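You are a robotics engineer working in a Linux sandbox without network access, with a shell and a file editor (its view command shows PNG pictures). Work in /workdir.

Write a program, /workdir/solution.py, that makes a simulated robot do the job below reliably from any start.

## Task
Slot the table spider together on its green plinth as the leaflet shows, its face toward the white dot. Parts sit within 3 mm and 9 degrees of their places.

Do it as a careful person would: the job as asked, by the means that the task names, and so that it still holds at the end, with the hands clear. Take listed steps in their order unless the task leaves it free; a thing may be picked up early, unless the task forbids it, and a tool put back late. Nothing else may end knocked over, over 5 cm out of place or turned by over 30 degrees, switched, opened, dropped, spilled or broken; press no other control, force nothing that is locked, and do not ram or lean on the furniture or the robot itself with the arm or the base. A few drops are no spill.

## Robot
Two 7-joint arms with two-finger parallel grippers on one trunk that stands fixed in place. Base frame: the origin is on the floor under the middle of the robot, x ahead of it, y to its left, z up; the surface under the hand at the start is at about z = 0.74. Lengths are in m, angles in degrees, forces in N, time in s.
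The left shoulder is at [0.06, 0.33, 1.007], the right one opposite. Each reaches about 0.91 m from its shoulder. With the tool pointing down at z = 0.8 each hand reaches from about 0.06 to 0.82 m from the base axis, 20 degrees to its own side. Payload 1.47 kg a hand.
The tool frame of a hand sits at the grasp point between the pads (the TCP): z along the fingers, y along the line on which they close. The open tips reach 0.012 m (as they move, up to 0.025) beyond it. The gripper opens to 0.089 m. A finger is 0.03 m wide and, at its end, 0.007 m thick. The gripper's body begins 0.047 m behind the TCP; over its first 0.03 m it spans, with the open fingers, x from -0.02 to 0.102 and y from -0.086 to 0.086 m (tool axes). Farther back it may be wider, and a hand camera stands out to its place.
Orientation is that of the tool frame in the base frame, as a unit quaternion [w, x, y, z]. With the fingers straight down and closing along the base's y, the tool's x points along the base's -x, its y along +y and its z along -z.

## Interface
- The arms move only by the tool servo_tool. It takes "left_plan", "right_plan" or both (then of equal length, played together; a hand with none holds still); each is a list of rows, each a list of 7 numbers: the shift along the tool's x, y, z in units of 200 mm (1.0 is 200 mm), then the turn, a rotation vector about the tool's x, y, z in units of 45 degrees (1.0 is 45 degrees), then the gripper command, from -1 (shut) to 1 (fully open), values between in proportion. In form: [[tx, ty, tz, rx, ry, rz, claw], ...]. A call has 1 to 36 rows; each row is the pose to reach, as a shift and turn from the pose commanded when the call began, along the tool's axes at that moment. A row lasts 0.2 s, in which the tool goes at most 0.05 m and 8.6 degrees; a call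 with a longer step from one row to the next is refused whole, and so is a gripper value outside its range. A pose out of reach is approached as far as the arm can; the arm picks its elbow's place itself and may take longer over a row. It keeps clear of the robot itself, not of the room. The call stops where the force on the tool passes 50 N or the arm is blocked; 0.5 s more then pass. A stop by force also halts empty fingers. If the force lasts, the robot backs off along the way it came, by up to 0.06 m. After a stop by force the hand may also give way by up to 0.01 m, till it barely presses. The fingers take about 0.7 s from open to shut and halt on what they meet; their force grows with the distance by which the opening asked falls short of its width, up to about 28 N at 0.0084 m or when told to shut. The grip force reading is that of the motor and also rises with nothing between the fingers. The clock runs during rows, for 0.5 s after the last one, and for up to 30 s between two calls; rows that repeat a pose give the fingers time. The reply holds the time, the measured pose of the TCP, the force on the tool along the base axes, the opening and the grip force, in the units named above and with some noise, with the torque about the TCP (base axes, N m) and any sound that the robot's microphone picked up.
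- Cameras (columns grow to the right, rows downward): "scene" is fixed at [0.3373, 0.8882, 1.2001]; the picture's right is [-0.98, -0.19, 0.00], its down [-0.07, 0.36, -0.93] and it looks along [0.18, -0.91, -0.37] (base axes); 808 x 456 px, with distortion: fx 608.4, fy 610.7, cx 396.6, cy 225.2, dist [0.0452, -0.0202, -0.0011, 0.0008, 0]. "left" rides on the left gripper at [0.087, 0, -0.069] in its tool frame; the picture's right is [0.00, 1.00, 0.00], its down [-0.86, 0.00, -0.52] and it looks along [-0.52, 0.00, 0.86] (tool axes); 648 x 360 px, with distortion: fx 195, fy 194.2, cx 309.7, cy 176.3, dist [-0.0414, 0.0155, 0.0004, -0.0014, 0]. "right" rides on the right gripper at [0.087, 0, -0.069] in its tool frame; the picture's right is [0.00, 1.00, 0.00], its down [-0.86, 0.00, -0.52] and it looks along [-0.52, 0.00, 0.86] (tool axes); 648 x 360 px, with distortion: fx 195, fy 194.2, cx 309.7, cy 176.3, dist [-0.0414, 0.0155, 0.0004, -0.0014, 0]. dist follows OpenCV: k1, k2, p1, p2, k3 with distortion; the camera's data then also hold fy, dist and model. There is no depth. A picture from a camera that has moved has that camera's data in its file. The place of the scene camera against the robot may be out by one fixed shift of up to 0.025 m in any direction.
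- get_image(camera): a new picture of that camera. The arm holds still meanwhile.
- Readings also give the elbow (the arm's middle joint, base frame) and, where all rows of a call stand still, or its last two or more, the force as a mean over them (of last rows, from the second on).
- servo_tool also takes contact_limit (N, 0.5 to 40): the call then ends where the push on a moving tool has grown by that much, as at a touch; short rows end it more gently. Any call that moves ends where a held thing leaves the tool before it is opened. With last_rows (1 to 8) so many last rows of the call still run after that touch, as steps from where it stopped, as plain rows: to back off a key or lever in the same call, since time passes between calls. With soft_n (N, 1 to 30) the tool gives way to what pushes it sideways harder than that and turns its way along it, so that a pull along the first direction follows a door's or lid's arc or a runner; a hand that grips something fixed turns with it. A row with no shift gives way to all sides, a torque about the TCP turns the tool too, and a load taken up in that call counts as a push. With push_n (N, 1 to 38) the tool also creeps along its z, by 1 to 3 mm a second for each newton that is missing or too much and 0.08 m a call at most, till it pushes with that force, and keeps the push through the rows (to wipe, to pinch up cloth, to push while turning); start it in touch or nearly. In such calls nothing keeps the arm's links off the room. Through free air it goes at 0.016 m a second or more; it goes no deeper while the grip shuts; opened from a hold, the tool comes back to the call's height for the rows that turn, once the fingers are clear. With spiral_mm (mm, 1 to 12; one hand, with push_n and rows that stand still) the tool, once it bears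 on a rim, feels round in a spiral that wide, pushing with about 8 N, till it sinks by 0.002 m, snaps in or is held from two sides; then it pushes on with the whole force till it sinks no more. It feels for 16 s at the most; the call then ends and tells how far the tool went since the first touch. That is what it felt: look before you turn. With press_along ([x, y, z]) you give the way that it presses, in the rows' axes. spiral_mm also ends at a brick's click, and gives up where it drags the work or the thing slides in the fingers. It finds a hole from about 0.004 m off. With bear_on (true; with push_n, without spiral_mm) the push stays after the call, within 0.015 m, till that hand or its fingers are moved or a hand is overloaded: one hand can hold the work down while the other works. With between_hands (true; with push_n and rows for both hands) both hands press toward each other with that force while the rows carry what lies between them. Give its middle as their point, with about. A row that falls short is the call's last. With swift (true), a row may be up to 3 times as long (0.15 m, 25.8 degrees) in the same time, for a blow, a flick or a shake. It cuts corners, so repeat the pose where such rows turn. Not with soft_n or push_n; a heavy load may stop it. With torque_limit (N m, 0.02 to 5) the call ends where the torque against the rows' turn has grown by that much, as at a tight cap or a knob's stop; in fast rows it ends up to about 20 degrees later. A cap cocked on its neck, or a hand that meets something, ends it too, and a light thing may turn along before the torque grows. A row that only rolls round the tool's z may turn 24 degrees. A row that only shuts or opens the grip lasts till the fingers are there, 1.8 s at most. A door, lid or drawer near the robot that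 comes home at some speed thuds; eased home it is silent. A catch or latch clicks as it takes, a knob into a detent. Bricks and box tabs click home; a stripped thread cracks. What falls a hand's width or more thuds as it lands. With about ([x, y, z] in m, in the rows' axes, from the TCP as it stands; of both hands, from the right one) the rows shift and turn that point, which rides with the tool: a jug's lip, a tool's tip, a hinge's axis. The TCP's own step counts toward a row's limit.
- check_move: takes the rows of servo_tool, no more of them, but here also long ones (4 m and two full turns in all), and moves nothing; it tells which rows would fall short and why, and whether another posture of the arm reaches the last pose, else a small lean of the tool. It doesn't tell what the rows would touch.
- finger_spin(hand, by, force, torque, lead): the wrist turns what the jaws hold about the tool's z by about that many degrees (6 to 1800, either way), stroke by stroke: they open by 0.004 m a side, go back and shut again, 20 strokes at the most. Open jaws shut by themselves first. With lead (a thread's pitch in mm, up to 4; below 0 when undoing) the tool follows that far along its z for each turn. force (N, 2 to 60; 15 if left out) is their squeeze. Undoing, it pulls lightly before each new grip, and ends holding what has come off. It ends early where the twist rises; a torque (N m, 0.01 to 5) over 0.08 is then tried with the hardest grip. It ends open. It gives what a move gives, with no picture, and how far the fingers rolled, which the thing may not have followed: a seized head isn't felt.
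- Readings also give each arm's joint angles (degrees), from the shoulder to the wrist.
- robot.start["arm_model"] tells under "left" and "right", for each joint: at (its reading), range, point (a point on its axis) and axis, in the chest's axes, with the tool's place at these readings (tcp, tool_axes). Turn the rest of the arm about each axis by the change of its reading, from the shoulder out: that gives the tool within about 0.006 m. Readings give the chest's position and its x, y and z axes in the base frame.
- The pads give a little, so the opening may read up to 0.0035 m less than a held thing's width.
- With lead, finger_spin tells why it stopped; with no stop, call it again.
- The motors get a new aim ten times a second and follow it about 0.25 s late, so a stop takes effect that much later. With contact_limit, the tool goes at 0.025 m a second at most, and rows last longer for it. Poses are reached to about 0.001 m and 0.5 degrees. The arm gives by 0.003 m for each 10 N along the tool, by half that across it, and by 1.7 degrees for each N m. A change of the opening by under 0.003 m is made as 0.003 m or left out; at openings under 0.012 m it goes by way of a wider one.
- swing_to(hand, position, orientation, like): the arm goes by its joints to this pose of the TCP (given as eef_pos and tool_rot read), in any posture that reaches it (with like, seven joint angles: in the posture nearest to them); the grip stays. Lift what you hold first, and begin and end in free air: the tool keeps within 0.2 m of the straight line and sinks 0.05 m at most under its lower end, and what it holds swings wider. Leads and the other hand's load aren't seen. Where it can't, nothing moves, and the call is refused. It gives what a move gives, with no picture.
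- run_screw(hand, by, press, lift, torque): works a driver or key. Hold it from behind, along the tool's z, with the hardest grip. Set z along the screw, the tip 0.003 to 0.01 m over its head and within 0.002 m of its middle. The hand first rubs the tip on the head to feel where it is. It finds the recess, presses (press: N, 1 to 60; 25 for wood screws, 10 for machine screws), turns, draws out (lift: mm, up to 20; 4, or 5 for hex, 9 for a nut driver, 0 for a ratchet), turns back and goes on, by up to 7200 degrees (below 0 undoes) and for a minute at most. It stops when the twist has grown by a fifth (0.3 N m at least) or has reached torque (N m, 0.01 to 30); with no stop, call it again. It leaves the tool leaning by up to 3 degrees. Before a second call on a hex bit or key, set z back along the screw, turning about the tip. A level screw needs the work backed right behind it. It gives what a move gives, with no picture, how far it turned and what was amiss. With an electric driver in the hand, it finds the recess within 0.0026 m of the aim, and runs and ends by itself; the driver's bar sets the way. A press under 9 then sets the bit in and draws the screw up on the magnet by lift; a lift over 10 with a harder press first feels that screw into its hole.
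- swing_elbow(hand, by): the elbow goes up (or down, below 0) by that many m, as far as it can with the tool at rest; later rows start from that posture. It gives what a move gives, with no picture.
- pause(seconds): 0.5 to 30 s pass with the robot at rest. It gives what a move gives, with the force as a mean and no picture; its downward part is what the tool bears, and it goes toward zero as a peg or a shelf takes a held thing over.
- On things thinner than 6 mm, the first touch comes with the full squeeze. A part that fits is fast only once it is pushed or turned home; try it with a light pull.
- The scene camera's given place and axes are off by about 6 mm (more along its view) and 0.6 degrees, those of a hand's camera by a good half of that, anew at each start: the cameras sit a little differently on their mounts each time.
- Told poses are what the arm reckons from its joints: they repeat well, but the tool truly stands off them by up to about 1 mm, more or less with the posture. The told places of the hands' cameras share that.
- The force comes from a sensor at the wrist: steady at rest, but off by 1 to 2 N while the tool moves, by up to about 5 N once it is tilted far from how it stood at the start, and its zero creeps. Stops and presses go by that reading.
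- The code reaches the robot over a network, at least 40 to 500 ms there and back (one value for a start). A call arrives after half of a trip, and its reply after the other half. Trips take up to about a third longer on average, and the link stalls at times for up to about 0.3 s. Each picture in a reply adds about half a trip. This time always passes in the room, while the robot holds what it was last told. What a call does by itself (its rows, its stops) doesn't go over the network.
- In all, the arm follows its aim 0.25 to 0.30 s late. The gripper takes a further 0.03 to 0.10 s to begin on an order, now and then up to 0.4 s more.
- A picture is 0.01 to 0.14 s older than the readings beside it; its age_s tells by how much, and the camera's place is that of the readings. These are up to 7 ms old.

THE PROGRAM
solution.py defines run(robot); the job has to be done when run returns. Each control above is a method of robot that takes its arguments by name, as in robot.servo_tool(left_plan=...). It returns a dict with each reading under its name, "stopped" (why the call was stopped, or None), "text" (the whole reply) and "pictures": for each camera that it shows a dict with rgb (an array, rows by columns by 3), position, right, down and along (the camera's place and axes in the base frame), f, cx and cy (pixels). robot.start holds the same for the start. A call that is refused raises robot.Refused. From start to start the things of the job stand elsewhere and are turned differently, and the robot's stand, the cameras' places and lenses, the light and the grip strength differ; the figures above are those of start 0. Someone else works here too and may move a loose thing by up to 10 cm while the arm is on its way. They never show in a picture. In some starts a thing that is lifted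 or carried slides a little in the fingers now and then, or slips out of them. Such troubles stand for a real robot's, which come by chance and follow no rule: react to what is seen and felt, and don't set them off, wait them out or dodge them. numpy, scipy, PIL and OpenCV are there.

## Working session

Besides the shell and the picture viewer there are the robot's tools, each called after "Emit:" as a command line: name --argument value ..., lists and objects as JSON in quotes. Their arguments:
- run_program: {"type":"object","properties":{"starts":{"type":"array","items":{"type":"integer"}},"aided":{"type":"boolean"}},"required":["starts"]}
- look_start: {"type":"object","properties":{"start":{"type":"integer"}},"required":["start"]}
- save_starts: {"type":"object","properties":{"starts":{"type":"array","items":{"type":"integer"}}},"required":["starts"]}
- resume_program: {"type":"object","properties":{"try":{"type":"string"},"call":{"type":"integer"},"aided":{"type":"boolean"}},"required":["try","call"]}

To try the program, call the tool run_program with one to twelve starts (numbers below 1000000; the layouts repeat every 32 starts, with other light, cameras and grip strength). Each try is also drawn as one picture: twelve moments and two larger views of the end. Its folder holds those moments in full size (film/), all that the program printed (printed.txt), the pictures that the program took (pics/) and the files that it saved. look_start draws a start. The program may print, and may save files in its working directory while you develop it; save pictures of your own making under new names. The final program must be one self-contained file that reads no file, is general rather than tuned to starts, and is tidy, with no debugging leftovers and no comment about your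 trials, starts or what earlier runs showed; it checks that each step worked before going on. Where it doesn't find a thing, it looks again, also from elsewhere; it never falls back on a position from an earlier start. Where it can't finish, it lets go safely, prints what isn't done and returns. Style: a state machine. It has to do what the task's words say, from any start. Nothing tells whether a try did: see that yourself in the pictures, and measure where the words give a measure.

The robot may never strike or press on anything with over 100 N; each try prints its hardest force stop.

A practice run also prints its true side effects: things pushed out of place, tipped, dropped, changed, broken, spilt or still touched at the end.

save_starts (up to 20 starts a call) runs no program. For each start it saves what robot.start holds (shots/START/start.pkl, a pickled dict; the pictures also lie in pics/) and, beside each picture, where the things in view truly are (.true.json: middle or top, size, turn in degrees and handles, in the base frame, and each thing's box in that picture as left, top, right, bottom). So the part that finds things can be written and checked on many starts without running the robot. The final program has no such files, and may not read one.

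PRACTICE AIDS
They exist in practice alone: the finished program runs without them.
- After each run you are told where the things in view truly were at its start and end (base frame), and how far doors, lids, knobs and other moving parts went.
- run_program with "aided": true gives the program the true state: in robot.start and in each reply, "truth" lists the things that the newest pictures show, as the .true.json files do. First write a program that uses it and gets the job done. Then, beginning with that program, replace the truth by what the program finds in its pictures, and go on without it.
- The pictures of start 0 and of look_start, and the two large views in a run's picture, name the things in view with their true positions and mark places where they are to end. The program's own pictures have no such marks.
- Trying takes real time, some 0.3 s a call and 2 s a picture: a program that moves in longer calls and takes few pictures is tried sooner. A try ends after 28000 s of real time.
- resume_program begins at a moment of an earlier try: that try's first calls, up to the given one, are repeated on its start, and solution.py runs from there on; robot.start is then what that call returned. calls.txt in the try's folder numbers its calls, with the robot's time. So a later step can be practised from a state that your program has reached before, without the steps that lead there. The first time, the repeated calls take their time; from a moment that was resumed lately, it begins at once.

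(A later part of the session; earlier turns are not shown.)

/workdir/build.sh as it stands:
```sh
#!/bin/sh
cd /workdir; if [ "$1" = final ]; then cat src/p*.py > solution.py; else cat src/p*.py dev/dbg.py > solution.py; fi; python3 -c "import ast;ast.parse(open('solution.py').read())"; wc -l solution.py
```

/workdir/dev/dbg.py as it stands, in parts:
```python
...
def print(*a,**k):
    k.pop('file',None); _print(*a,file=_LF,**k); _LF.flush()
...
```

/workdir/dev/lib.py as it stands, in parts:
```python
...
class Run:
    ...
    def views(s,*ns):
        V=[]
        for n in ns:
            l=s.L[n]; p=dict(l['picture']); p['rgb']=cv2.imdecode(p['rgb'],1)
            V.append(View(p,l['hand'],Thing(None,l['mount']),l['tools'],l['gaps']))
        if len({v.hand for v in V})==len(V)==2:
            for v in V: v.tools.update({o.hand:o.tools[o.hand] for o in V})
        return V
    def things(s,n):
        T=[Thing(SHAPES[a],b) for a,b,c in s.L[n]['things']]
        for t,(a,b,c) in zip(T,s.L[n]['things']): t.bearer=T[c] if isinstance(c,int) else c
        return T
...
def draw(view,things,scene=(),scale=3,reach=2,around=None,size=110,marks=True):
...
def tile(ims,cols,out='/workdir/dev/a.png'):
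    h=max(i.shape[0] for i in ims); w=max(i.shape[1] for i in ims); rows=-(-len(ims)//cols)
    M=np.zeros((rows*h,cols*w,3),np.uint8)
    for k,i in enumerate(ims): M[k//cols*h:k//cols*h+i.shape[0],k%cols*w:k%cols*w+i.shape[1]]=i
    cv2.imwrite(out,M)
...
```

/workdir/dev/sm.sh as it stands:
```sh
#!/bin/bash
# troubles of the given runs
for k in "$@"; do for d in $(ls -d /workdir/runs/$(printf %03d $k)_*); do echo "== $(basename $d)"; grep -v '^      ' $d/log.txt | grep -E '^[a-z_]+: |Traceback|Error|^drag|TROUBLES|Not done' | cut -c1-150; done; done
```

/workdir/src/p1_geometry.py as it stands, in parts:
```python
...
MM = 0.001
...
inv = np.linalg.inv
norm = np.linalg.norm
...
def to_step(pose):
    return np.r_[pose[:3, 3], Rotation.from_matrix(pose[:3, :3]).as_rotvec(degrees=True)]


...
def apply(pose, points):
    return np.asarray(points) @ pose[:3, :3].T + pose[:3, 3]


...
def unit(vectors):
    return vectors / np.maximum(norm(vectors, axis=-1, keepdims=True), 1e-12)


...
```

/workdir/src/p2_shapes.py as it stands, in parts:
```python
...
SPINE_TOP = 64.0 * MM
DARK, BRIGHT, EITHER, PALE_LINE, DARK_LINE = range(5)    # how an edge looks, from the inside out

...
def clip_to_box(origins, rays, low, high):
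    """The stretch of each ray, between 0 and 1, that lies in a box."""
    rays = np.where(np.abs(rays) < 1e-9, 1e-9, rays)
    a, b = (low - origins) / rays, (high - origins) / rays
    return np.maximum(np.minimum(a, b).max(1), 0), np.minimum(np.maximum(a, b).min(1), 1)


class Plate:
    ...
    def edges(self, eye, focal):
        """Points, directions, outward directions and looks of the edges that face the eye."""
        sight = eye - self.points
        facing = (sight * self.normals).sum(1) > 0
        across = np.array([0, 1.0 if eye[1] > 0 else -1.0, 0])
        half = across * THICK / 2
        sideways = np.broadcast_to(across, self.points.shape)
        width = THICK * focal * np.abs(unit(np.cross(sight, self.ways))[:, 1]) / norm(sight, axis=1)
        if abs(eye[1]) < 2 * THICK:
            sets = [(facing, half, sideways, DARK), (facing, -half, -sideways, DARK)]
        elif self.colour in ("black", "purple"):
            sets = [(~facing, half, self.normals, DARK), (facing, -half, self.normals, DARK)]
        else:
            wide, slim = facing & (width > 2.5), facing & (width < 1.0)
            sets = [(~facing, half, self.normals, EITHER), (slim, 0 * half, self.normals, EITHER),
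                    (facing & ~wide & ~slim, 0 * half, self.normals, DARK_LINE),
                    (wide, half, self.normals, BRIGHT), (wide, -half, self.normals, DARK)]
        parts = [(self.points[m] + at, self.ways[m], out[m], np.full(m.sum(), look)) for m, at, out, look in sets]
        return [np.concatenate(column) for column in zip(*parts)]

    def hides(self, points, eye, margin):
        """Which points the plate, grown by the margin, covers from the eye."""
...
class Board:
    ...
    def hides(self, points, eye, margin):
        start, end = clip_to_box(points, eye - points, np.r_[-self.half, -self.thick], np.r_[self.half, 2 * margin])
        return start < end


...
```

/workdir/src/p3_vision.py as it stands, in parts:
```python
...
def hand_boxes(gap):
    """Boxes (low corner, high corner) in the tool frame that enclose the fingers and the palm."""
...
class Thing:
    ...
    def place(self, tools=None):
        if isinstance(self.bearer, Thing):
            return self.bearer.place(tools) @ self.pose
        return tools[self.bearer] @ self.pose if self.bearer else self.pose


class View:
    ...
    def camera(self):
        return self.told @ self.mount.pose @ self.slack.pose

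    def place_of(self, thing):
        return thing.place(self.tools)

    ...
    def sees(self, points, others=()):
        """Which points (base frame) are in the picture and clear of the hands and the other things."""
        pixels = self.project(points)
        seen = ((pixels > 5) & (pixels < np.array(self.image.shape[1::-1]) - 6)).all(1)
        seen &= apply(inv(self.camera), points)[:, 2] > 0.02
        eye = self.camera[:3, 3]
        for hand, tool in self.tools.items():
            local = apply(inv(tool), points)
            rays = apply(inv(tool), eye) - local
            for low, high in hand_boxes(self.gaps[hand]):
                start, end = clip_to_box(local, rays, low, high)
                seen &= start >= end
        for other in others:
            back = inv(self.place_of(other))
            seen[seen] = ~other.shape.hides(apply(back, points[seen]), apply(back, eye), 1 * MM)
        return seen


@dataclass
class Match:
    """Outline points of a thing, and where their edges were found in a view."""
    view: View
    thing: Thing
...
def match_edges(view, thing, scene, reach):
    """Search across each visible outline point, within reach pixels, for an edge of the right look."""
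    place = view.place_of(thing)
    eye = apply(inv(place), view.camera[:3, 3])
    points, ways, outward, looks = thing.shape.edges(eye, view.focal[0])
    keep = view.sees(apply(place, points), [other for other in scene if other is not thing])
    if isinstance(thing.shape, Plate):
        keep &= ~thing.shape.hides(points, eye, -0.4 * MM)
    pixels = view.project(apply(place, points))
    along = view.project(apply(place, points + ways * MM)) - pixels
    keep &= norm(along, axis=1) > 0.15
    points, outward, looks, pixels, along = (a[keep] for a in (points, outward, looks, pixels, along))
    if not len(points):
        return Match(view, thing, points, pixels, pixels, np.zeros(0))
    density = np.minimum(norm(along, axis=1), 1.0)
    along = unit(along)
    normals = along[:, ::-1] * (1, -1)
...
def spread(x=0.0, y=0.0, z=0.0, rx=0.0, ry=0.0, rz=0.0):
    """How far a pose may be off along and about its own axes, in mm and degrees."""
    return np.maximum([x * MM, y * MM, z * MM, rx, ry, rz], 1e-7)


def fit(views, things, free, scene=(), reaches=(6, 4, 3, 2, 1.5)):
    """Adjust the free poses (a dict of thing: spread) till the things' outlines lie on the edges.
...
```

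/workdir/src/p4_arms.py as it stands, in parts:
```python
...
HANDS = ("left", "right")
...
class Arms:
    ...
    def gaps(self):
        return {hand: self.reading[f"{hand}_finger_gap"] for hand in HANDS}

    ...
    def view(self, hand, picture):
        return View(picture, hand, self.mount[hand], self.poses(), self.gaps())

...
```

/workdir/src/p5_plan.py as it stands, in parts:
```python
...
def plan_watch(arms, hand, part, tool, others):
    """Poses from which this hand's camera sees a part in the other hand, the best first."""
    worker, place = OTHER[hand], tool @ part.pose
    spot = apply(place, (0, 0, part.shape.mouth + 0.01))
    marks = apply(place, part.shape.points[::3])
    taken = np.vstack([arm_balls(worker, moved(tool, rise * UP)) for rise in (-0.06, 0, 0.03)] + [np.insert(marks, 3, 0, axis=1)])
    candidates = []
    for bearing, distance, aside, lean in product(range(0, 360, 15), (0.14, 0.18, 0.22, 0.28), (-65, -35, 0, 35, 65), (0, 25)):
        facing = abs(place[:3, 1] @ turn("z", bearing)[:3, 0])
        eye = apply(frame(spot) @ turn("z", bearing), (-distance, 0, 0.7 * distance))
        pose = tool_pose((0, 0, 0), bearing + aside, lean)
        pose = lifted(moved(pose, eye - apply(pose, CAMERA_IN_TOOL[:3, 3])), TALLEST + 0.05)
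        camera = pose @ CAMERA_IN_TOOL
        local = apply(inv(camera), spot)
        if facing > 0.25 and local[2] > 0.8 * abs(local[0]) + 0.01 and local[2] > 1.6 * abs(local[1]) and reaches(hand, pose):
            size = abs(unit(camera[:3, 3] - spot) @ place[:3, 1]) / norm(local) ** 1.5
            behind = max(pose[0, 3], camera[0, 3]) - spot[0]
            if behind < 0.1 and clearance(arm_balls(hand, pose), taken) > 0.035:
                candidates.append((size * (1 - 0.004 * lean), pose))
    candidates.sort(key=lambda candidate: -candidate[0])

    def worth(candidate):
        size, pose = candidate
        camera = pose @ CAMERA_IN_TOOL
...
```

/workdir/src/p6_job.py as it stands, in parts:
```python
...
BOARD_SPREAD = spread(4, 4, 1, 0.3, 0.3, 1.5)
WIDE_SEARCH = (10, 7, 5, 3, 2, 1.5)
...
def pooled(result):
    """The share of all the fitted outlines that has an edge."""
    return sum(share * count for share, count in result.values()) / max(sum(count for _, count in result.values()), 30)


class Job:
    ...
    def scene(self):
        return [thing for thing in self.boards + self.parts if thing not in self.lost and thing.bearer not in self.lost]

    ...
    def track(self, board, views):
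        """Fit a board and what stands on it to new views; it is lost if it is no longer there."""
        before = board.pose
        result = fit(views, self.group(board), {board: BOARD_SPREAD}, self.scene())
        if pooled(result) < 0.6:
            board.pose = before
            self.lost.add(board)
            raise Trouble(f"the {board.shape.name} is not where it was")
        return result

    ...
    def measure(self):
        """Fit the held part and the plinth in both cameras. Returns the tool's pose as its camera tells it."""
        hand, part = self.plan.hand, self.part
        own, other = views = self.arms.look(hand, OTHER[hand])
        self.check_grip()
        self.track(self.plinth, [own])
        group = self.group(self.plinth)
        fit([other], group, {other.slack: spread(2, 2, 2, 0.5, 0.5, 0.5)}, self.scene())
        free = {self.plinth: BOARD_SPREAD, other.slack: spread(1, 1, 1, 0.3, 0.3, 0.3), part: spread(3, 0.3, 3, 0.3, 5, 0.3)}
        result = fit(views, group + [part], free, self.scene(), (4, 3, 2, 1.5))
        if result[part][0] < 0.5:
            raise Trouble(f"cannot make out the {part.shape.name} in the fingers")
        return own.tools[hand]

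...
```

View /workdir/dev/a.png

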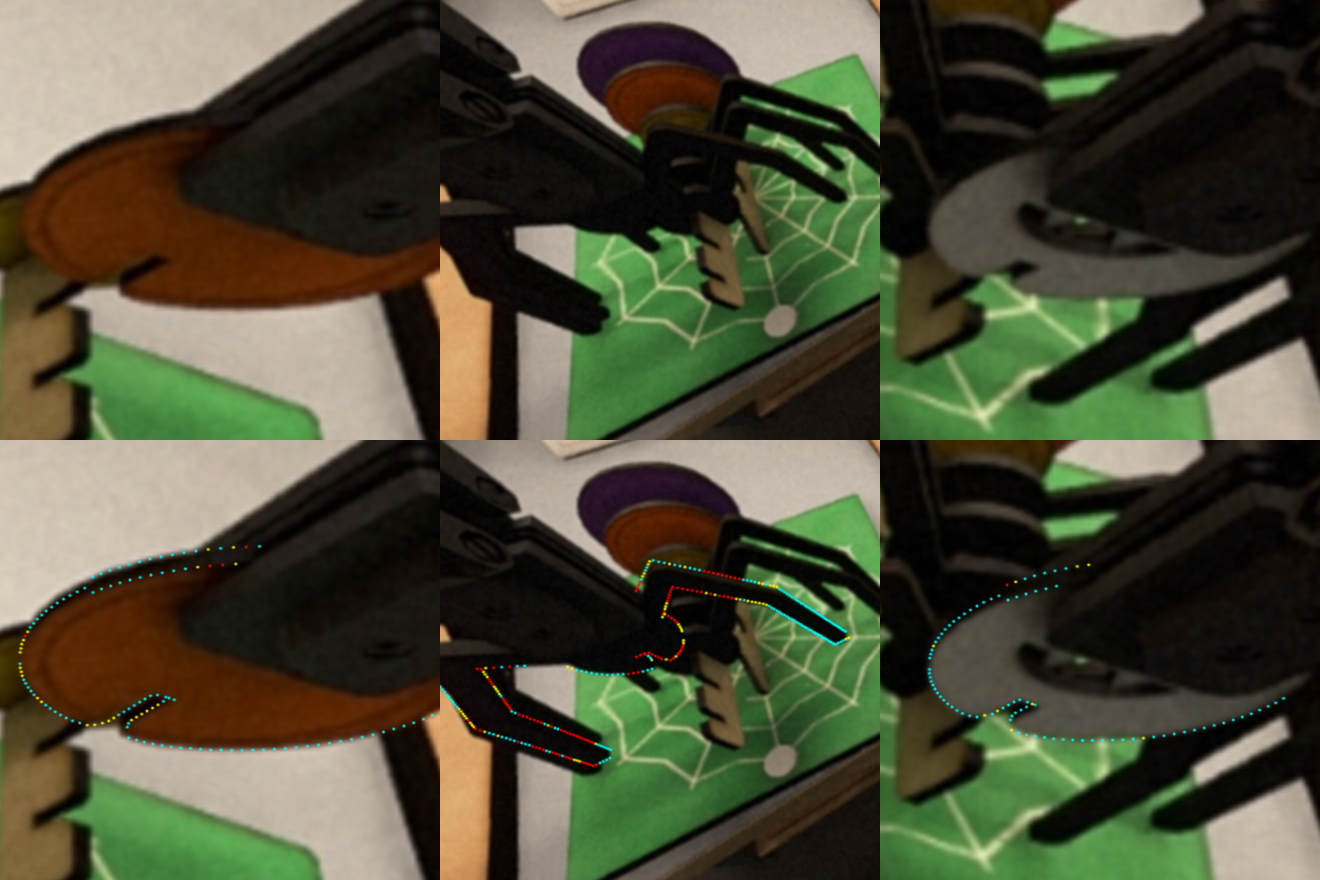

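```bash
cd /workdir && python3 - <<'EOF'
p='src/p3_vision.py'; s=open(p).read()
s=s.replace('''        seen &= apply(inv(self.camera), points)[:, 2] > 0.02
        eye = self.camera[:3, 3]
        for hand, tool in self.tools.items():
            local = apply(inv(tool), points)
            rays = apply(inv(tool), eye) - local
            for low, high in hand_boxes(self.gaps[hand]):
                start, end = clip_to_box(local, rays, low, high)
                seen &= start >= end
        for other in others:
            back = inv(self.place_of(other))
            seen[seen] = ~other.shape.hides(apply(back, points[seen]), apply(back, eye), 1 * MM)
        return seen
''','''        seen &= apply(inv(self.camera), points)[:, 2] > 0.02
        seen[seen] = ~self.covered(points[seen], others, 1 * MM)
        return seen

    def covered(self, points, others, margin):
        """Which points have a hand, or one of the things grown by the margin, in front of them."""
        eye, hidden = self.camera[:3, 3], np.zeros(len(points), bool)
        for hand, tool in self.tools.items():
            local = apply(inv(tool), points)
            rays = apply(inv(tool), eye) - local
            for low, high in hand_boxes(self.gaps[hand]):
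                start, end = clip_to_box(local, rays, low, high)
                hidden |= start < end
        for other in others:
            back = inv(self.place_of(other))
            hidden |= other.shape.hides(apply(back, points), apply(back, eye), margin)
        return hidden
''')
s=s.replace('''    keep = view.sees(apply(place, points), [other for other in scene if other is not thing])
    if isinstance(thing.shape, Plate):
        keep &= ~thing.shape.hides(points, eye, -0.4 * MM)
''','''    others = [other for other in scene if other is not thing]
    keep = view.sees(apply(place, points), others)
    if isinstance(thing.shape, Plate):
        keep &= ~thing.shape.hides(points, eye, -0.4 * MM)
        beyond = apply(place, points + 0.2 * unit(points - eye))
        rim = keep & (looks != BRIGHT)
        keep[rim] = ~view.covered(beyond[rim], [other for other in others if other.shape.colour in DARK_COLOURS], 2 * MM)
''')
open(p,'w').write(s)
p='src/p2_shapes.py'; s=open(p).read()
s=s.replace('elif self.colour in ("black", "purple"):','elif self.colour in DARK_COLOURS:')
s=s.replace('DARK, BRIGHT, EITHER,','DARK_COLOURS = ("black", "purple")\nDARK, BRIGHT, EITHER,')
open(p,'w').write(s)
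p='src/p5_plan.py'; s=open(p).read()
s=s.replace("(0.14, 0.18, 0.22, 0.28), (-65, -35, 0, 35, 65), (0, 25))","(0.17, 0.21, 0.26), (-60, -35, 35, 60), (0, 25))")
s=s.replace("(-distance, 0, 0.7 * distance)","(-distance, 0, 0.5 * distance)")
s=s.replace("size = abs(unit(camera[:3, 3] - spot) @ place[:3, 1]) / norm(local) ** 1.5","size = (unit(camera[:3, 3] - spot) @ place[:3, 1]) ** 2 / norm(local)")
s=s.replace("local[2] > 1.6 * abs(local[1])","local[2] > 1.5 * abs(local[1])")
open(p,'w').write(s)
p='src/p6_job.py'; s=open(p).read()
s=s.replace("        if pooled(result) < 0.6:\n            board.pose = before","        if (result[board][0] if result[board][1] > 80 else pooled(result)) < 0.6:\n            board.pose = before")
s=s.replace('''        free = {self.plinth: BOARD_SPREAD, other.slack: spread(1, 1, 1, 0.3, 0.3, 0.3), part: spread(3, 0.3, 3, 0.3, 5, 0.3)}
        result = fit(views, group + [part], free, self.scene(), (4, 3, 2, 1.5))
        if result[part][0] < 0.5:
''','''        free = {self.plinth: BOARD_SPREAD, other.slack: spread(1, 1, 1, 0.3, 0.3, 0.3), part: spread(0.5, 0.3, 0.5, 0.3, 0.5, 0.3)}
        result = fit(views, group + [part], free, self.scene(), (2, 1.5))
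        if result[part][0] < 0.65:
            free[part] = spread(5, 0.3, 5, 0.3, 5, 0.3)
            result = fit(views, group + [part], free, self.scene(), WIDE_SEARCH)
        if result[part][0] < 0.5:
''')
open(p,'w').write(s)
EOF
./build.sh; cat > dev/slip.py <<'EOF'
from lib import *
# true in-hand drift of every held part, from the logged truth
NAME={'spine':'spider spine','small disc':'small body disc','medium disc':'medium body disc','large disc':'large body disc','face':'spider face','short leg pair':'short leg pair','long leg pair':'long leg pair'}
for k in sys.argv[1:]:
  for d in sorted(glob.glob(f'/workdir/runs/{int(k):03d}_*')):
    R=Run(k+':'+d.split('start')[1]); out=[]; last=None; first={}
    for n,l in R.L.items():
        T=R.things(n); v=R.views(n)[0]
        for i,t in enumerate(T):
            if t.bearer in HANDS and t.bearer==l['hand']:
                p0=first.setdefault(i,t.pose); c=apply(v.tools[t.bearer]@p0,(0,0,t.shape.height/2))
                tr=[x for x in l['truth'] or [] if x['name']==NAME[t.shape.name] and 'centre' in x]
                if tr:
                    x=min(tr,key=lambda x:norm(x['centre']-c)); e=(x['centre']-c)*1000
                    if norm(e)>2.6 or x['tilt']>1: out.append(f"{n}:{t.shape.name[:6]} {np.round(e,0)} tilt {x['tilt']} est {np.round(to_step(inv(p0)@t.pose)[[0,2,4]]*(1000,1000,1),1)}")
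    print(d.split('/')[-1],*out,sep='\n   ')
EOF
cd dev; python3 slip.py 14
```

```text
1199 solution.py
014_start0
   253:short  [-4. -0.  1.] tilt 0 est [0. 0. 0.]
   256:short  [-4.  1. -0.] tilt 0 est [0. 0. 0.]
   259:short  [-4.  0.  0.] tilt 0 est [ 4.1 -1.3 -0.1]
014_start3
   180:small  [ 0. -2.  0.] tilt 2 est [-0.7 -0.   2.6]
014_start5
   50:spine [ 1. -2.  2.] tilt 1 est [-0.1  0.5  0.1]
   85:small  [-0. -2.  1.] tilt 0 est [-0. -0.  0.]
   88:small  [-0. -2.  2.] tilt 0 est [0.4 0.6 0.4]
   115:medium [-1. -1.  1.] tilt 4 est [ 1.6 -0.2 -4.1]
   118:medium [-0. -2.  1.] tilt 2 est [ 0.9 -0.3 -2. ]
   136:large  [ 0. -3.  1.] tilt 0 est [ 0.  0. -0.]
   139:large  [-0. -3.  0.] tilt 0 est [ 0.  0. -0.]
   142:large  [-0. -3.  1.] tilt 0 est [ 1.6 -0.5 -0.2]
   184:small  [-0. -2.  1.] tilt 0 est [-0. -0. -0.]
   286:short  [-0.  1. -5.] tilt 3 est [-0.  0.  0.]
   289:short  [ 0.  1. -6.] tilt 1 est [ 0.9 -5.2 -2.6]
014_start8
```

Emit:
run_program --starts '[1,4,6,7,9,10,11,12]' --aided true

```text
start 1: the program ran to its end; ended at 280 s after 131 calls; force stops 0; side effects: none; picture: runs/015_start1/film.png
truly, at the start (base frame, m): web plinth middle [0.642, 0.024, 0.747], turned -94.0 degrees; spider spine middle [0.664, -0.264, 0.78], turned -94.0 degrees; spider face middle [0.489, -0.257, 0.771], turned -94.0 degrees; short leg pair middle [0.468, 0.331, 0.786], turned -88.0 degrees; long leg pair middle [0.604, 0.296, 0.799], turned -88.0 degrees; long leg pair middle [0.684, 0.299, 0.799], turned -88.0 degrees; short leg pair middle [0.535, 0.253, 0.786], turned -88.0 degrees; small body disc middle [0.484, -0.337, 0.765], turned -94.0 degrees; medium body disc middle [0.495, -0.172, 0.773], turned -94.0 degrees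; large body disc middle [0.57, -0.252, 0.78], turned -94.0 degrees; medium body disc middle [0.564, -0.347, 0.773], turned -94.0 degrees; small body disc middle [0.575, -0.168, 0.765], turned -94.0 degrees; leg rack middle [0.584, 0.295, 0.746], turned -88.0 degrees; purple baby t-shirt middle [0.893, 0.321, 0.776], its own corners (two of the hem, then the upper outer ends) [[0.857, 0.376, 0.746], [0.872, 0.337, 0.746], [0.843, 0.242, 0.749], [0.986, 0.357, 0.745]], the middle of its top edge [0.938, 0.241, 0.753], 25% lying open; garment tub middle [0.905, 0.328, 0.782], turned 180.0 degrees; disc rack middle [0.589, -0.259, 0.746], turned -94.0 degrees
truly, at the end (base frame, m): web plinth middle [0.642, 0.024, 0.747], turned -94.0 degrees; spider spine middle [0.664, -0.264, 0.78], turned -94.0 degrees; spider face middle [0.489, -0.257, 0.771], turned -94.0 degrees; short leg pair middle [0.468, 0.331, 0.786], turned -88.0 degrees; long leg pair middle [0.604, 0.296, 0.799], turned -88.0 degrees; long leg pair middle [0.684, 0.299, 0.799], turned -88.0 degrees; short leg pair middle [0.535, 0.253, 0.786], turned -88.0 degrees; small body disc middle [0.484, -0.337, 0.765], turned -94.0 degrees; medium body disc middle [0.495, -0.172, 0.773], turned -94.0 degrees; large body disc middle [0.57, -0.252, 0.78], turned -94.0 degrees; medium body disc middle [0.564, -0.347, 0.773], turned -94.0 degrees; small body disc middle [0.575, -0.168, 0.765], turned -94.0 degrees; leg rack middle [0.584, 0.295, 0.746], turned -88.0 degrees; disc rack middle [0.589, -0.259, 0.746], turned -94.0 degrees; purple baby t-shirt middle [0.893, 0.321, 0.776], its own corners (two of the hem, then the upper outer ends) [[0.857, 0.376, 0.746], [0.872, 0.337, 0.746], [0.843, 0.242, 0.749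], [0.986, 0.357, 0.745]], the middle of its top edge [0.938, 0.241, 0.753], 25% lying open; garment tub middle [0.905, 0.328, 0.782], turned 180.0 degrees
TROUBLES 9 seated 0

start 4: the program ran to its end; ended at 135 s after 77 calls; force stops 0; side effects: none; picture: runs/015_start4/film.png
truly, at the start (base frame, m): web plinth middle [0.694, 0.038, 0.747], turned -87.0 degrees; spider spine middle [0.731, -0.225, 0.78], turned -88.0 degrees; spider face middle [0.556, -0.235, 0.771], turned -88.0 degrees; short leg pair middle [0.509, 0.372, 0.786], turned -86.0 degrees; long leg pair middle [0.647, 0.341, 0.799], turned -86.0 degrees; long leg pair middle [0.726, 0.346, 0.799], turned -86.0 degrees; short leg pair middle [0.579, 0.297, 0.786], turned -86.0 degrees; small body disc middle [0.558, -0.315, 0.765], turned -88.0 degrees; medium body disc middle [0.553, -0.15, 0.773], turned -88.0 degrees; large body disc middle [0.635, -0.223, 0.78], turned -88.0 degrees; medium body disc middle [0.638, -0.318, 0.773], turned -88.0 degrees; small body disc middle [0.633, -0.138, 0.765], turned -88.0 degrees; disc rack middle [0.656, -0.227, 0.746], turned -88.0 degrees; leg rack middle [0.627, 0.34, 0.746], turned -86.0 degrees
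truly, at the end (base frame, m): web plinth middle [0.692, 0.037, 0.747], turned -87.0 degrees; spider spine middle [0.693, 0.037, 0.78], turned 3.0 degrees; spider face middle [0.556, -0.235, 0.771], turned -88.0 degrees; short leg pair middle [0.509, 0.372, 0.786], turned -86.0 degrees; long leg pair middle [0.647, 0.341, 0.799], turned -86.0 degrees; long leg pair middle [0.726, 0.346, 0.799], turned -86.0 degrees; short leg pair middle [0.579, 0.297, 0.786], turned -86.0 degrees; small body disc middle [0.558, -0.315, 0.765], turned -88.0 degrees; medium body disc middle [0.553, -0.15, 0.773], turned -88.0 degrees; large body disc middle [0.635, -0.223, 0.78], turned -88.0 degrees; medium body disc middle [0.638, -0.318, 0.773], turned -88.0 degrees; small body disc middle [0.633, -0.138, 0.765], turned -88.0 degrees; spider leaflet middle [0.977, 0.008, 0.873], turned -105.0 degrees; disc rack middle [0.656, -0.227, 0.746], turned -88.0 degrees; leg rack middle [0.627, 0.34, 0.746], turned -86.0 degrees; red flat plug middle [0.74, -0.424, 0.745], turned -180.0 degrees
TROUBLES 9 seated 1

start 6: the program ran to its end; ended at 600 s after 306 calls; force stops 0; side effects: tsp legs is still touched; picture: runs/015_start6/film.png
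truly, at the start (base frame, m): web plinth middle [0.706, -0.086, 0.747], turned -88.0 degrees; spider spine middle [0.745, -0.375, 0.78], turned -94.0 degrees; spider face middle [0.57, -0.368, 0.771], turned -94.0 degrees; short leg pair middle [0.571, 0.229, 0.786], turned -93.0 degrees; long leg pair middle [0.704, 0.183, 0.799], turned -93.0 degrees; long leg pair middle [0.784, 0.179, 0.799], turned -93.0 degrees; short leg pair middle [0.632, 0.146, 0.786], turned -93.0 degrees; small body disc middle [0.564, -0.448, 0.765], turned -94.0 degrees; medium body disc middle [0.576, -0.283, 0.773], turned -94.0 degrees; large body disc middle [0.65, -0.363, 0.78], turned -94.0 degrees; medium body disc middle [0.644, -0.458, 0.773], turned -94.0 degrees; small body disc middle [0.656, -0.278, 0.765], turned -94.0 degrees; leg rack middle [0.684, 0.184, 0.746], turned -93.0 degrees; disc rack middle [0.67, -0.37, 0.746], turned -94.0 degrees
truly, at the end (base frame, m): web plinth middle [0.632, -0.105, 0.747], turned -89.0 degrees; spider spine middle [0.632, -0.105, 0.78], turned 1.0 degrees; spider face middle [0.57, -0.368, 0.771], turned -94.0 degrees; short leg pair middle [0.563, -0.053, 0.921], turned -88.0 degrees; long leg pair middle [0.602, -0.106, 0.809], turned -89.0 degrees; long leg pair middle [0.582, -0.106, 0.809], turned -89.0 degrees; short leg pair middle [0.622, -0.105, 0.796], turned -89.0 degrees; small body disc middle [0.722, -0.103, 0.811], turned -89.0 degrees; medium body disc middle [0.702, -0.104, 0.817], turned -89.0 degrees; large body disc middle [0.682, -0.104, 0.822], turned -89.0 degrees; medium body disc middle [0.662, -0.105, 0.817], turned -89.0 degrees; small body disc middle [0.642, -0.105, 0.811], turned -89.0 degrees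; leg rack middle [0.663, 0.185, 0.746], turned -92.0 degrees; disc rack middle [0.67, -0.37, 0.746], turned -94.0 degrees
TROUBLES 9 seated 9

start 7: the program ran to its end; ended at 462 s after 314 calls; force stops 0; side effects: none; picture: runs/015_start7/film.png
truly, at the start (base frame, m): web plinth middle [0.657, 0.07, 0.747], turned -91.0 degrees; spider spine middle [0.702, -0.207, 0.78], turned -90.0 degrees; spider face middle [0.527, -0.21, 0.771], turned -90.0 degrees; short leg pair middle [0.523, 0.382, 0.786], turned -91.0 degrees; long leg pair middle [0.657, 0.34, 0.799], turned -91.0 degrees; long leg pair middle [0.737, 0.339, 0.799], turned -91.0 degrees; short leg pair middle [0.586, 0.301, 0.786], turned -91.0 degrees; small body disc middle [0.527, -0.29, 0.765], turned -90.0 degrees; medium body disc middle [0.528, -0.125, 0.773], turned -90.0 degrees; large body disc middle [0.607, -0.201, 0.78], turned -90.0 degrees; medium body disc middle [0.607, -0.296, 0.773], turned -90.0 degrees; small body disc middle [0.608, -0.116, 0.765], turned -90.0 degrees; disc rack middle [0.627, -0.206, 0.746], turned -90.0 degrees
truly, at the end (base frame, m): web plinth middle [0.572, 0.051, 0.747], turned -91.0 degrees; spider spine middle [0.573, 0.051, 0.78], turned 0.0 degrees; spider face middle [0.482, 0.051, 0.821], turned -91.0 degrees; short leg pair middle [0.502, 0.051, 0.796], turned -90.0 degrees; long leg pair middle [0.542, 0.051, 0.809], turned -91.0 degrees; long leg pair middle [0.522, 0.051, 0.809], turned -91.0 degrees; short leg pair middle [0.562, 0.051, 0.796], turned -90.0 degrees; small body disc middle [0.662, 0.05, 0.811], turned -90.0 degrees; medium body disc middle [0.642, 0.05, 0.817], turned -90.0 degrees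; large body disc middle [0.622, 0.05, 0.822], turned -90.0 degrees; medium body disc middle [0.602, 0.05, 0.817], turned -91.0 degrees; small body disc middle [0.582, 0.051, 0.811], turned -90.0 degrees; leg rack middle [0.637, 0.341, 0.746], turned -91.0 degrees; disc rack middle [0.626, -0.206, 0.746], turned -90.0 degrees; red flat plug middle [0.74, -0.424, 0.745], turned -180.0 degrees
TROUBLES 0 seated 11

start 9: the program ran to its end; ended at 239 s after 110 calls; force stops 0; side effects: none; picture: runs/015_start9/film.png
truly, at the start (base frame, m): web plinth middle [0.726, -0.08, 0.747], turned -84.0 degrees; spider spine middle [0.74, -0.369, 0.78], turned -91.0 degrees; spider face middle [0.565, -0.369, 0.771], turned -91.0 degrees; short leg pair middle [0.567, 0.237, 0.786], turned -91.0 degrees; long leg pair middle [0.702, 0.196, 0.799], turned -91.0 degrees; long leg pair middle [0.782, 0.195, 0.799], turned -91.0 degrees; short leg pair middle [0.631, 0.157, 0.786], turned -91.0 degrees; small body disc middle [0.563, -0.449, 0.765], turned -91.0 degrees; medium body disc middle [0.567, -0.284, 0.773], turned -91.0 degrees; large body disc middle [0.645, -0.361, 0.78], turned -91.0 degrees; medium body disc middle [0.643, -0.456, 0.773], turned -91.0 degrees; small body disc middle [0.647, -0.276, 0.765], turned -91.0 degrees
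truly, at the end (base frame, m): web plinth middle [0.726, -0.08, 0.747], turned -84.0 degrees; spider spine middle [0.74, -0.369, 0.78], turned -91.0 degrees; spider face middle [0.565, -0.369, 0.771], turned -91.0 degrees; short leg pair middle [0.567, 0.237, 0.786], turned -91.0 degrees; long leg pair middle [0.702, 0.196, 0.799], turned -91.0 degrees; long leg pair middle [0.782, 0.195, 0.799], turned -91.0 degrees; short leg pair middle [0.631, 0.157, 0.786], turned -91.0 degrees; small body disc middle [0.563, -0.449, 0.765], turned -91.0 degrees; medium body disc middle [0.567, -0.284, 0.773], turned -91.0 degrees; large body disc middle [0.645, -0.361, 0.78], turned -91.0 degrees; medium body disc middle [0.643, -0.456, 0.773], turned -91.0 degrees; small body disc middle [0.647, -0.276, 0.765], turned -91.0 degrees; leg rack middle [0.682, 0.196, 0.746], turned -91.0 degrees; purple baby t-shirt middle [0.993, 0.221, 0.776], its own corners (two of the hem, then the upper outer ends) [[0.957, 0.277, 0.746], [0.972, 0.237, 0.746], [0.943, 0.142, 0.749], [1.086, 0.258, 0.745]], the middle of its top edge [1.038, 0.141, 0.753], 25% lying open; disc rack middle [0.665, -0.366, 0.746], turned -91.0 degrees; garment tub middle [1.005, 0.228, 0.782], turned -180.0 degrees
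TROUBLES 9 seated 0

start 10: the program ran to its end; ended at 500 s after 319 calls; force stops 0; side effects: tsp legs is still touched; picture: runs/015_start10/film.png
truly, at the start (base frame, m): web plinth middle [0.652, 0.057, 0.747], turned 10.0 degrees; spider spine middle [0.76, -0.215, 0.78], turned -90.0 degrees; spider face middle [0.585, -0.22, 0.771], turned -90.0 degrees; short leg pair middle [0.576, 0.391, 0.786], turned -94.0 degrees; long leg pair middle [0.708, 0.341, 0.799], turned -94.0 degrees; long leg pair middle [0.788, 0.335, 0.799], turned -94.0 degrees; short leg pair middle [0.635, 0.306, 0.786], turned -94.0 degrees; small body disc middle [0.585, -0.3, 0.765], turned -90.0 degrees; medium body disc middle [0.585, -0.135, 0.773], turned -90.0 degrees; large body disc middle [0.665, -0.21, 0.78], turned -90.0 degrees; medium body disc middle [0.665, -0.305, 0.773], turned -90.0 degrees; small body disc middle [0.665, -0.125, 0.765], turned -90.0 degrees; leg rack middle [0.688, 0.342, 0.746], turned -94.0 degrees
truly, at the end (base frame, m): web plinth middle [0.623, 0.057, 0.747], turned 10.0 degrees; spider spine middle [0.623, 0.057, 0.78], turned 100.0 degrees; spider face middle [0.58, -0.22, 0.771], turned -90.0 degrees; short leg pair middle [0.633, 0.008, 0.926], turned -167.0 degrees; long leg pair middle [0.628, 0.027, 0.809], turned -170.0 degrees; long leg pair middle [0.631, 0.007, 0.809], turned -170.0 degrees; short leg pair middle [0.625, 0.047, 0.796], turned -170.0 degrees; small body disc middle [0.608, 0.145, 0.811], turned -170.0 degrees; medium body disc middle [0.611, 0.126, 0.817], turned -170.0 degrees; large body disc middle [0.615, 0.106, 0.822], turned -170.0 degrees; disc rack middle [0.68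, -0.215, 0.746], turned -90.0 degrees; spider leaflet middle [1.002, -0.055, 0.873], turned -98.0 degrees; leg rack middle [0.666, 0.344, 0.746], turned -94.0 degrees
TROUBLES 9 seated 9

start 11: the program ran to its end; ended at 483 s after 301 calls; force stops 0; side effects: none; picture: runs/015_start11/film.png
truly, at the start (base frame, m): web plinth middle [0.742, -0.094, 0.747], turned -83.0 degrees; spider spine middle [0.763, -0.375, 0.78], turned -90.0 degrees; spider face middle [0.588, -0.379, 0.771], turned -90.0 degrees; short leg pair middle [0.54, 0.232, 0.786], turned -90.0 degrees; long leg pair middle [0.676, 0.193, 0.799], turned -90.0 degrees; long leg pair middle [0.756, 0.193, 0.799], turned -90.0 degrees; short leg pair middle [0.606, 0.152, 0.786], turned -90.0 degrees; small body disc middle [0.588, -0.459, 0.765], turned -90.0 degrees; medium body disc middle [0.588, -0.294, 0.773], turned -90.0 degrees; large body disc middle [0.668, -0.369, 0.78], turned -90.0 degrees; medium body disc middle [0.668, -0.464, 0.773], turned -90.0 degrees; small body disc middle [0.668, -0.284, 0.765], turned -90.0 degrees; leg rack middle [0.656, 0.193, 0.746], turned -90.0 degrees; disc rack middle [0.688, -0.374, 0.746], turned -90.0 degrees
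truly, at the end (base frame, m): web plinth middle [0.621, -0.093, 0.747], turned -83.0 degrees; spider spine middle [0.621, -0.093, 0.78], turned 7.0 degrees; spider face middle [0.588, -0.379, 0.771], turned -90.0 degrees; short leg pair middle [0.54, 0.232, 0.786], turned -90.0 degrees; long leg pair middle [0.591, -0.097, 0.809], turned -83.0 degrees; long leg pair middle [0.684, 0.143, 0.755], turned -95.0 degrees; short leg pair middle [0.611, -0.094, 0.796], turned -83.0 degrees; small body disc middle [0.71, -0.082, 0.811], turned -83.0 degrees; medium body disc middle [0.69, -0.084, 0.817], turned -83.0 degrees; large body disc middle [0.67, -0.087, 0.822], turned -83.0 degrees; medium body disc middle [0.65, -0.089, 0.817], turned -83.0 degrees; small body disc middle [0.631, -0.092, 0.811], turned -83.0 degrees; disc rack middle [0.688, -0.374, 0.746], turned -90.0 degrees; leg rack middle [0.656, 0.193, 0.746], turned -90.0 degrees
TROUBLES 6 seated 8

start 12: the program ran to its end; ended at 435 s after 295 calls; force stops 0; side effects: none; picture: runs/015_start12/film.png
truly, at the start (base frame, m): web plinth middle [0.589, -0.006, 0.747], turned -93.0 degrees; spider spine middle [0.71, -0.265, 0.78], turned -90.0 degrees; spider face middle [0.535, -0.27, 0.771], turned -90.0 degrees; short leg pair middle [0.523, 0.324, 0.786], turned -92.0 degrees; long leg pair middle [0.656, 0.279, 0.799], turned -92.0 degrees; long leg pair middle [0.736, 0.276, 0.799], turned -92.0 degrees; short leg pair middle [0.585, 0.242, 0.786], turned -92.0 degrees; small body disc middle [0.535, -0.35, 0.765], turned -90.0 degrees; medium body disc middle [0.535, -0.185, 0.773], turned -90.0 degrees; large body disc middle [0.615, -0.26, 0.78], turned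 -90.0 degrees; medium body disc middle [0.615, -0.355, 0.773], turned -90.0 degrees; small body disc middle [0.615, -0.175, 0.765], turned -90.0 degrees; disc rack middle [0.635, -0.265, 0.746], turned -90.0 degrees; leg rack middle [0.636, 0.28, 0.746], turned -92.0 degrees
truly, at the end (base frame, m): web plinth middle [0.591, -0.006, 0.747], turned -93.0 degrees; spider spine middle [0.592, -0.006, 0.78], turned -3.0 degrees; spider face middle [0.501, -0.002, 0.821], turned -93.0 degrees; short leg pair middle [0.521, -0.002, 0.796], turned -94.0 degrees; long leg pair middle [0.561, -0.004, 0.809], turned -94.0 degrees; long leg pair middle [0.541, -0.003, 0.809], turned -93.0 degrees; short leg pair middle [0.581, -0.005, 0.796], turned -93.0 degrees; small body disc middle [0.681, -0.011, 0.811], turned -93.0 degrees; medium body disc middle [0.661, -0.01, 0.817], turned -93.0 degrees; large body disc middle [0.641, -0.009, 0.822], turned -93.0 degrees; medium body disc middle [0.621, -0.008, 0.817], turned -93.0 degrees; small body disc middle [0.601, -0.007, 0.811], turned -93.0 degrees; leg rack middle [0.636, 0.28, 0.746], turned -92.0 degrees; disc rack middle [0.635, -0.265, 0.746], turned -90.0 degrees; red flat plug middle [0.74, -0.474, 0.745], turned -180.0 degrees
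TROUBLES 0 seated 11
```

```bash
cd /workdir/dev; ./sm.sh 15 | grep -v '^drag' | sed 's/ cpu.*//'; python3 slip.py 15
```

```text
== 015_start1
calibrate: the views of the leg rack do not agree
calibrate: the views of the leg rack do not agree
calibrate: the views of the leg rack do not agree
calibrate: the views of the leg rack do not agree
calibrate: the views of the leg rack do not agree
calibrate: the views of the leg rack do not agree
calibrate: the views of the leg rack do not agree
calibrate: the views of the leg rack do not agree
calibrate: the views of the leg rack do not agree
TROUBLES 9 seated 0
== 015_start10
carry: the left hand did not arrive: it fell short
carry: the left hand did not arrive: it fell short
carry: the left hand did not arrive: it fell short
carry: the left hand did not arrive: it fell short
carry: the left hand did not arrive: it fell short
carry: the left hand did not arrive: it fell short
carry: the left hand did not arrive: it fell short
carry: the left hand did not arrive: it fell short
carry: the left hand did not arrive: it fell short
TROUBLES 9 seated 9
== 015_start11
choose: the plinth is not where it was
pick: the leg rack is not where it was
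pick: the leg rack is not where it was
pick: the leg rack is not where it was
pick: the leg rack is not where it was
carry: the left hand did not arrive: stopped in row 8 (left hand): the held thing left the tool; the commanded pose is now the measured one
Not done: long leg pair, short leg pair, face
TROUBLES 6 seated 8
== 015_start12
TROUBLES 0 seated 11
== 015_start4
choose: the left hand did not arrive: it fell short
recover: the left hand did not arrive: it fell short
recover: the left hand did not arrive: it fell short
recover: the left hand did not arrive: it fell short
choose: the left hand did not arrive: it fell short
recover: the left hand did not arrive: it fell short
recover: the left hand did not arrive: it fell short
recover: the left hand did not arrive: it fell short
choose: the left hand did not arrive: it fell short
TROUBLES 9 seated 1
== 015_start6
choose: the leg rack is not where it was
carry: the left hand did not arrive: it fell short
carry: the left hand did not arrive: it fell short
carry: the left hand did not arrive: it fell short
carry: the left hand did not arrive: it fell short
carry: the left hand did not arrive: it fell short
carry: the left hand did not arrive: it fell short
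carry: the left hand did not arrive: it fell short
carry: the left hand did not arrive: it fell short
TROUBLES 9 seated 9
== 015_start7
TROUBLES 0 seated 11
== 015_start9
calibrate: the views of the leg rack do not agree
calibrate: the views of the leg rack do not agree
calibrate: the views of the leg rack do not agree
calibrate: the left hand did not arrive: it fell short
calibrate: the left hand did not arrive: it fell short
calibrate: the left hand did not arrive: it fell short
calibrate: the left hand did not arrive: it fell short
calibrate: the left hand did not arrive: it fell short
calibrate: the left hand did not arrive: it fell short
TROUBLES 9 seated 0
015_start1
015_start10
   269:long l [ 2. -0. -5.] tilt 1 est [ 0.  0. -0.]
   272:long l [ 2.  0. -5.] tilt 1 est [ 0.  0. -0.]
   275:long l [ 2. -0. -5.] tilt 0 est [-2.3 -5.4  0.9]
   278:long l [ 2.  0. -5.] tilt 1 est [-2.5 -4.8  0.6]
015_start11
   122:large  [-0. -0. -5.] tilt 1 est [ 0. -0.  0.]
   125:large  [ 0. -1. -5.] tilt 1 est [ 0. -0.  0.]
   128:large  [ 0.  0. -5.] tilt 2 est [ 1.4 -4.3 -3. ]
   131:large  [-1.  0. -5.] tilt 2 est [ 0.8 -4.6 -3. ]
015_start12
   82:medium [-0.  0. -3.] tilt 0 est [ 0.  0. -0.]
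   85:medium [-1.  0. -3.] tilt 0 est [ 0.  0. -0.]
   88:medium [-0. -0. -3.] tilt 1 est [ 0.3 -1.9 -0. ]
015_start4
   31:spine [-0.  0. -4.] tilt 2 est [0. 0. 0.]
   34:spine [ 0. -0. -3.] tilt 2 est [0. 0. 0.]
   37:spine [ 0. -0. -4.] tilt 0 est [ 1.7 -4.2 -1.7]
015_start6
015_start7
015_start9
```

```bash
cd /workdir; grep -m14 'fit#' runs/015_start1/log.txt | cut -c1-220; grep -B2 'is not where' runs/015_start11/log.txt runs/015_start6/log.txt | grep -h fit | cut -c1-220 | tail -9; cat > dev/v2.py <<'EOF'
from lib import *
ims=[]
for a in sys.argv[1:]:
    k,s,n,b=a.split(':'); R=Run(k+':'+s); v,=R.views(int(n)); T=R.things(int(n)); B=T[int(b)]; G=[B]+[t for t in T if t.bearer is B]
    r=fit([v],G,{B:BOARD_SPREAD},T); print(a,r[B],pooled(r))
    ims.append(draw(v,G,T,1 if len(sys.argv)>3 else 2))
tile(ims,2 if len(ims)>2 else 1)
EOF
grep -A1 -m1 'fit#.*leg r:0.[0-5]' runs/015_start11/log.txt | cut -c1-100
```

```text
      fit#2 find l+r 0.96 plint:0.96/595 plinth[0.6 -4.1 0.0 | 0.0 0.0 -0.3] cam[0.2 -0.8 -1.7 | 0.1 -0.2 0.0] cam[0.9 0.5 4.3 | -0.1 0.2 -0.0]
      fit#2 find l+r 0.89 disc :0.95/242 disc rack[-3.1 -0.2 -0.0 | 0.1 -0.1 0.1] cam[-0.7 -0.7 -0.1 | 0.0 -0.1 0.1] cam[-0.1 1.0 -3.2 | 0.3 0.3 0.2]
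      fit#2 find l+r 0.90 leg r:0.88/366 leg rack[1.4 -1.1 0.0 | -0.0 0.0 -0.2] cam[-0.7 0.4 -0.7 | 0.1 0.3 -0.1] cam[1.0 -0.3 3.2 | -0.2 -0.5 -0.1]
      fit#11 calibrate l+l+l+l 0.87 plint:0.99/1217 leg r:0.63/576 cam[0.2 -2.3 -1.4 | -0.1 -0.2 -0.1] plinth[1.0 -0.5 -1.0 | -0.1 -0.0 0.2] leg rack[-0.2 -0.3 1.1 | 0.3 0.4 0.2]
      fit#17 find l+r 0.87 leg r:0.91/236 leg rack[0.5 3.1 -0.0 | -0.0 0.0 -0.1] cam[0.6 -0.4 -1.8 | 0.2 -0.1 -0.1] cam[0.0 0.0 0.0 | 0.0 0.0 0.0]
      fit#26 calibrate l+l+l+l 0.87 plint:0.99/1219 leg r:0.63/581 cam[0.1 -2.6 -0.8 | -0.1 -0.1 -0.1] plinth[-0.1 0.0 -0.7 | -0.0 -0.0 0.0] leg rack[0.7 -0.6 0.9 | 0.3 0.5 0.2]
      fit#32 find l+r 0.87 leg r:0.90/236 leg rack[0.5 3.0 -0.0 | -0.0 0.0 -0.2] cam[0.6 -0.4 -2.1 | 0.2 -0.1 -0.0] cam[0.0 0.0 0.0 | 0.0 0.0 0.0]
      fit#41 calibrate l+l+l+l 0.87 plint:0.99/1219 leg r:0.61/575 cam[-0.2 -2.8 -0.4 | -0.1 -0.1 -0.3] plinth[0.4 0.3 -0.5 | 0.0 -0.0 0.2] leg rack[0.7 -0.9 0.7 | 0.3 0.5 0.3]
      fit#47 find l+r 0.88 leg r:0.90/236 leg rack[0.4 3.0 -0.0 | -0.0 0.0 -0.1] cam[0.6 -0.4 -2.1 | 0.1 -0.0 -0.0] cam[0.0 0.0 0.0 | 0.0 0.0 0.0]
      fit#56 calibrate l+l+l+l 0.88 plint:0.99/1221 leg r:0.66/580 cam[0.3 -2.8 -0.3 | -0.0 -0.2 -0.1] plinth[-0.3 -0.3 -0.2 | -0.0 0.0 -0.2] leg rack[0.9 -0.3 0.5 | 0.3 0.6 0.2]
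      fit#62 find l+r 0.88 leg r:0.90/237 leg rack[0.6 3.0 -0.0 | -0.0 0.0 -0.2] cam[0.6 -0.3 -2.0 | 0.1 -0.1 -0.1] cam[0.0 0.0 0.0 | 0.0 0.0 0.0]
      fit#71 calibrate l+l+l+l 0.87 plint:0.99/1220 leg r:0.62/575 cam[-0.1 -2.8 -0.0 | -0.0 -0.1 -0.3] plinth[0.4 0.1 -0.2 | 0.0 -0.0 0.2] leg rack[0.8 -1.0 0.4 | 0.3 0.6 0.4]
      fit#77 find l+r 0.87 leg r:0.89/237 leg rack[0.5 2.9 -0.0 | -0.0 0.0 -0.1] cam[0.6 -0.3 -2.1 | 0.2 -0.1 -0.0] cam[0.0 0.0 0.0 | 0.0 0.0 0.0]
      fit#86 calibrate l+l+l+l 0.87 plint:0.98/1219 leg r:0.63/575 cam[0.2 -2.9 -0.1 | -0.0 -0.1 -0.2] plinth[-0.3 -0.1 -0.1 | -0.0 -0.0 -0.2] leg rack[0.9 -0.3 0.4 | 0.2 0.6 0.2]
runs/015_start11/log.txt-      fit#220 track l 0.61 leg r:0.54/92 short:0.60/261 long :0.63/406 long :0.62/279 leg rack[0.2 -0.1 -0.0 | -0.1 0.1 0.0]
runs/015_start11/log.txt-      fit#231 track l 0.67 leg r:0.99/89 short:0.66/325 long :0.65/416 long :0.62/334 leg rack[-0.1 0.0 -0.0 | -0.0 0.2 0.1]
runs/015_start11/log.txt-      fit#233 track l 0.63 leg r:0.45/92 short:0.66/259 long :0.68/405 long :0.60/284 leg rack[-0.0 -0.1 -0.4 | -0.1 0.2 0.0]
runs/015_start11/log.txt-      fit#244 track l 0.73 leg r:0.99/92 short:0.68/325 long :0.62/336 leg rack[0.4 0.2 -0.4 | -0.0 0.2 0.1]
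runs/015_start11/log.txt-      fit#246 track l 0.60 leg r:0.46/92 short:0.63/259 long :0.60/403 long :0.61/279 leg rack[-0.4 0.1 -0.0 | -0.1 0.2 0.0]
runs/015_start11/log.txt-      fit#257 track l 0.73 leg r:0.99/89 short:0.66/325 long :0.62/334 leg rack[0.3 0.1 0.0 | -0.0 0.2 0.1]
runs/015_start11/log.txt-      fit#259 track l 0.61 leg r:0.56/91 short:0.63/259 long :0.62/405 long :0.61/280 leg rack[0.0 -0.1 -0.4 | -0.1 0.1 0.0]
runs/015_start6/log.txt-      fit#240 track l 0.78 leg r:0.73/169 long :0.66/381 leg rack[-0.4 0.0 0.0 | -0.0 -0.0 -0.1]
runs/015_start6/log.txt-      fit#245 track l 0.67 leg r:0.53/198 short:0.51/269 leg rack[-1.1 3.7 0.4 | 0.3 0.1 1.0]
      fit#220 track l 0.61 leg r:0.54/92 short:0.60/261 long :0.63/406 long :0.62/279 leg rack[0.2 -
pick: the leg rack is not where it was
```

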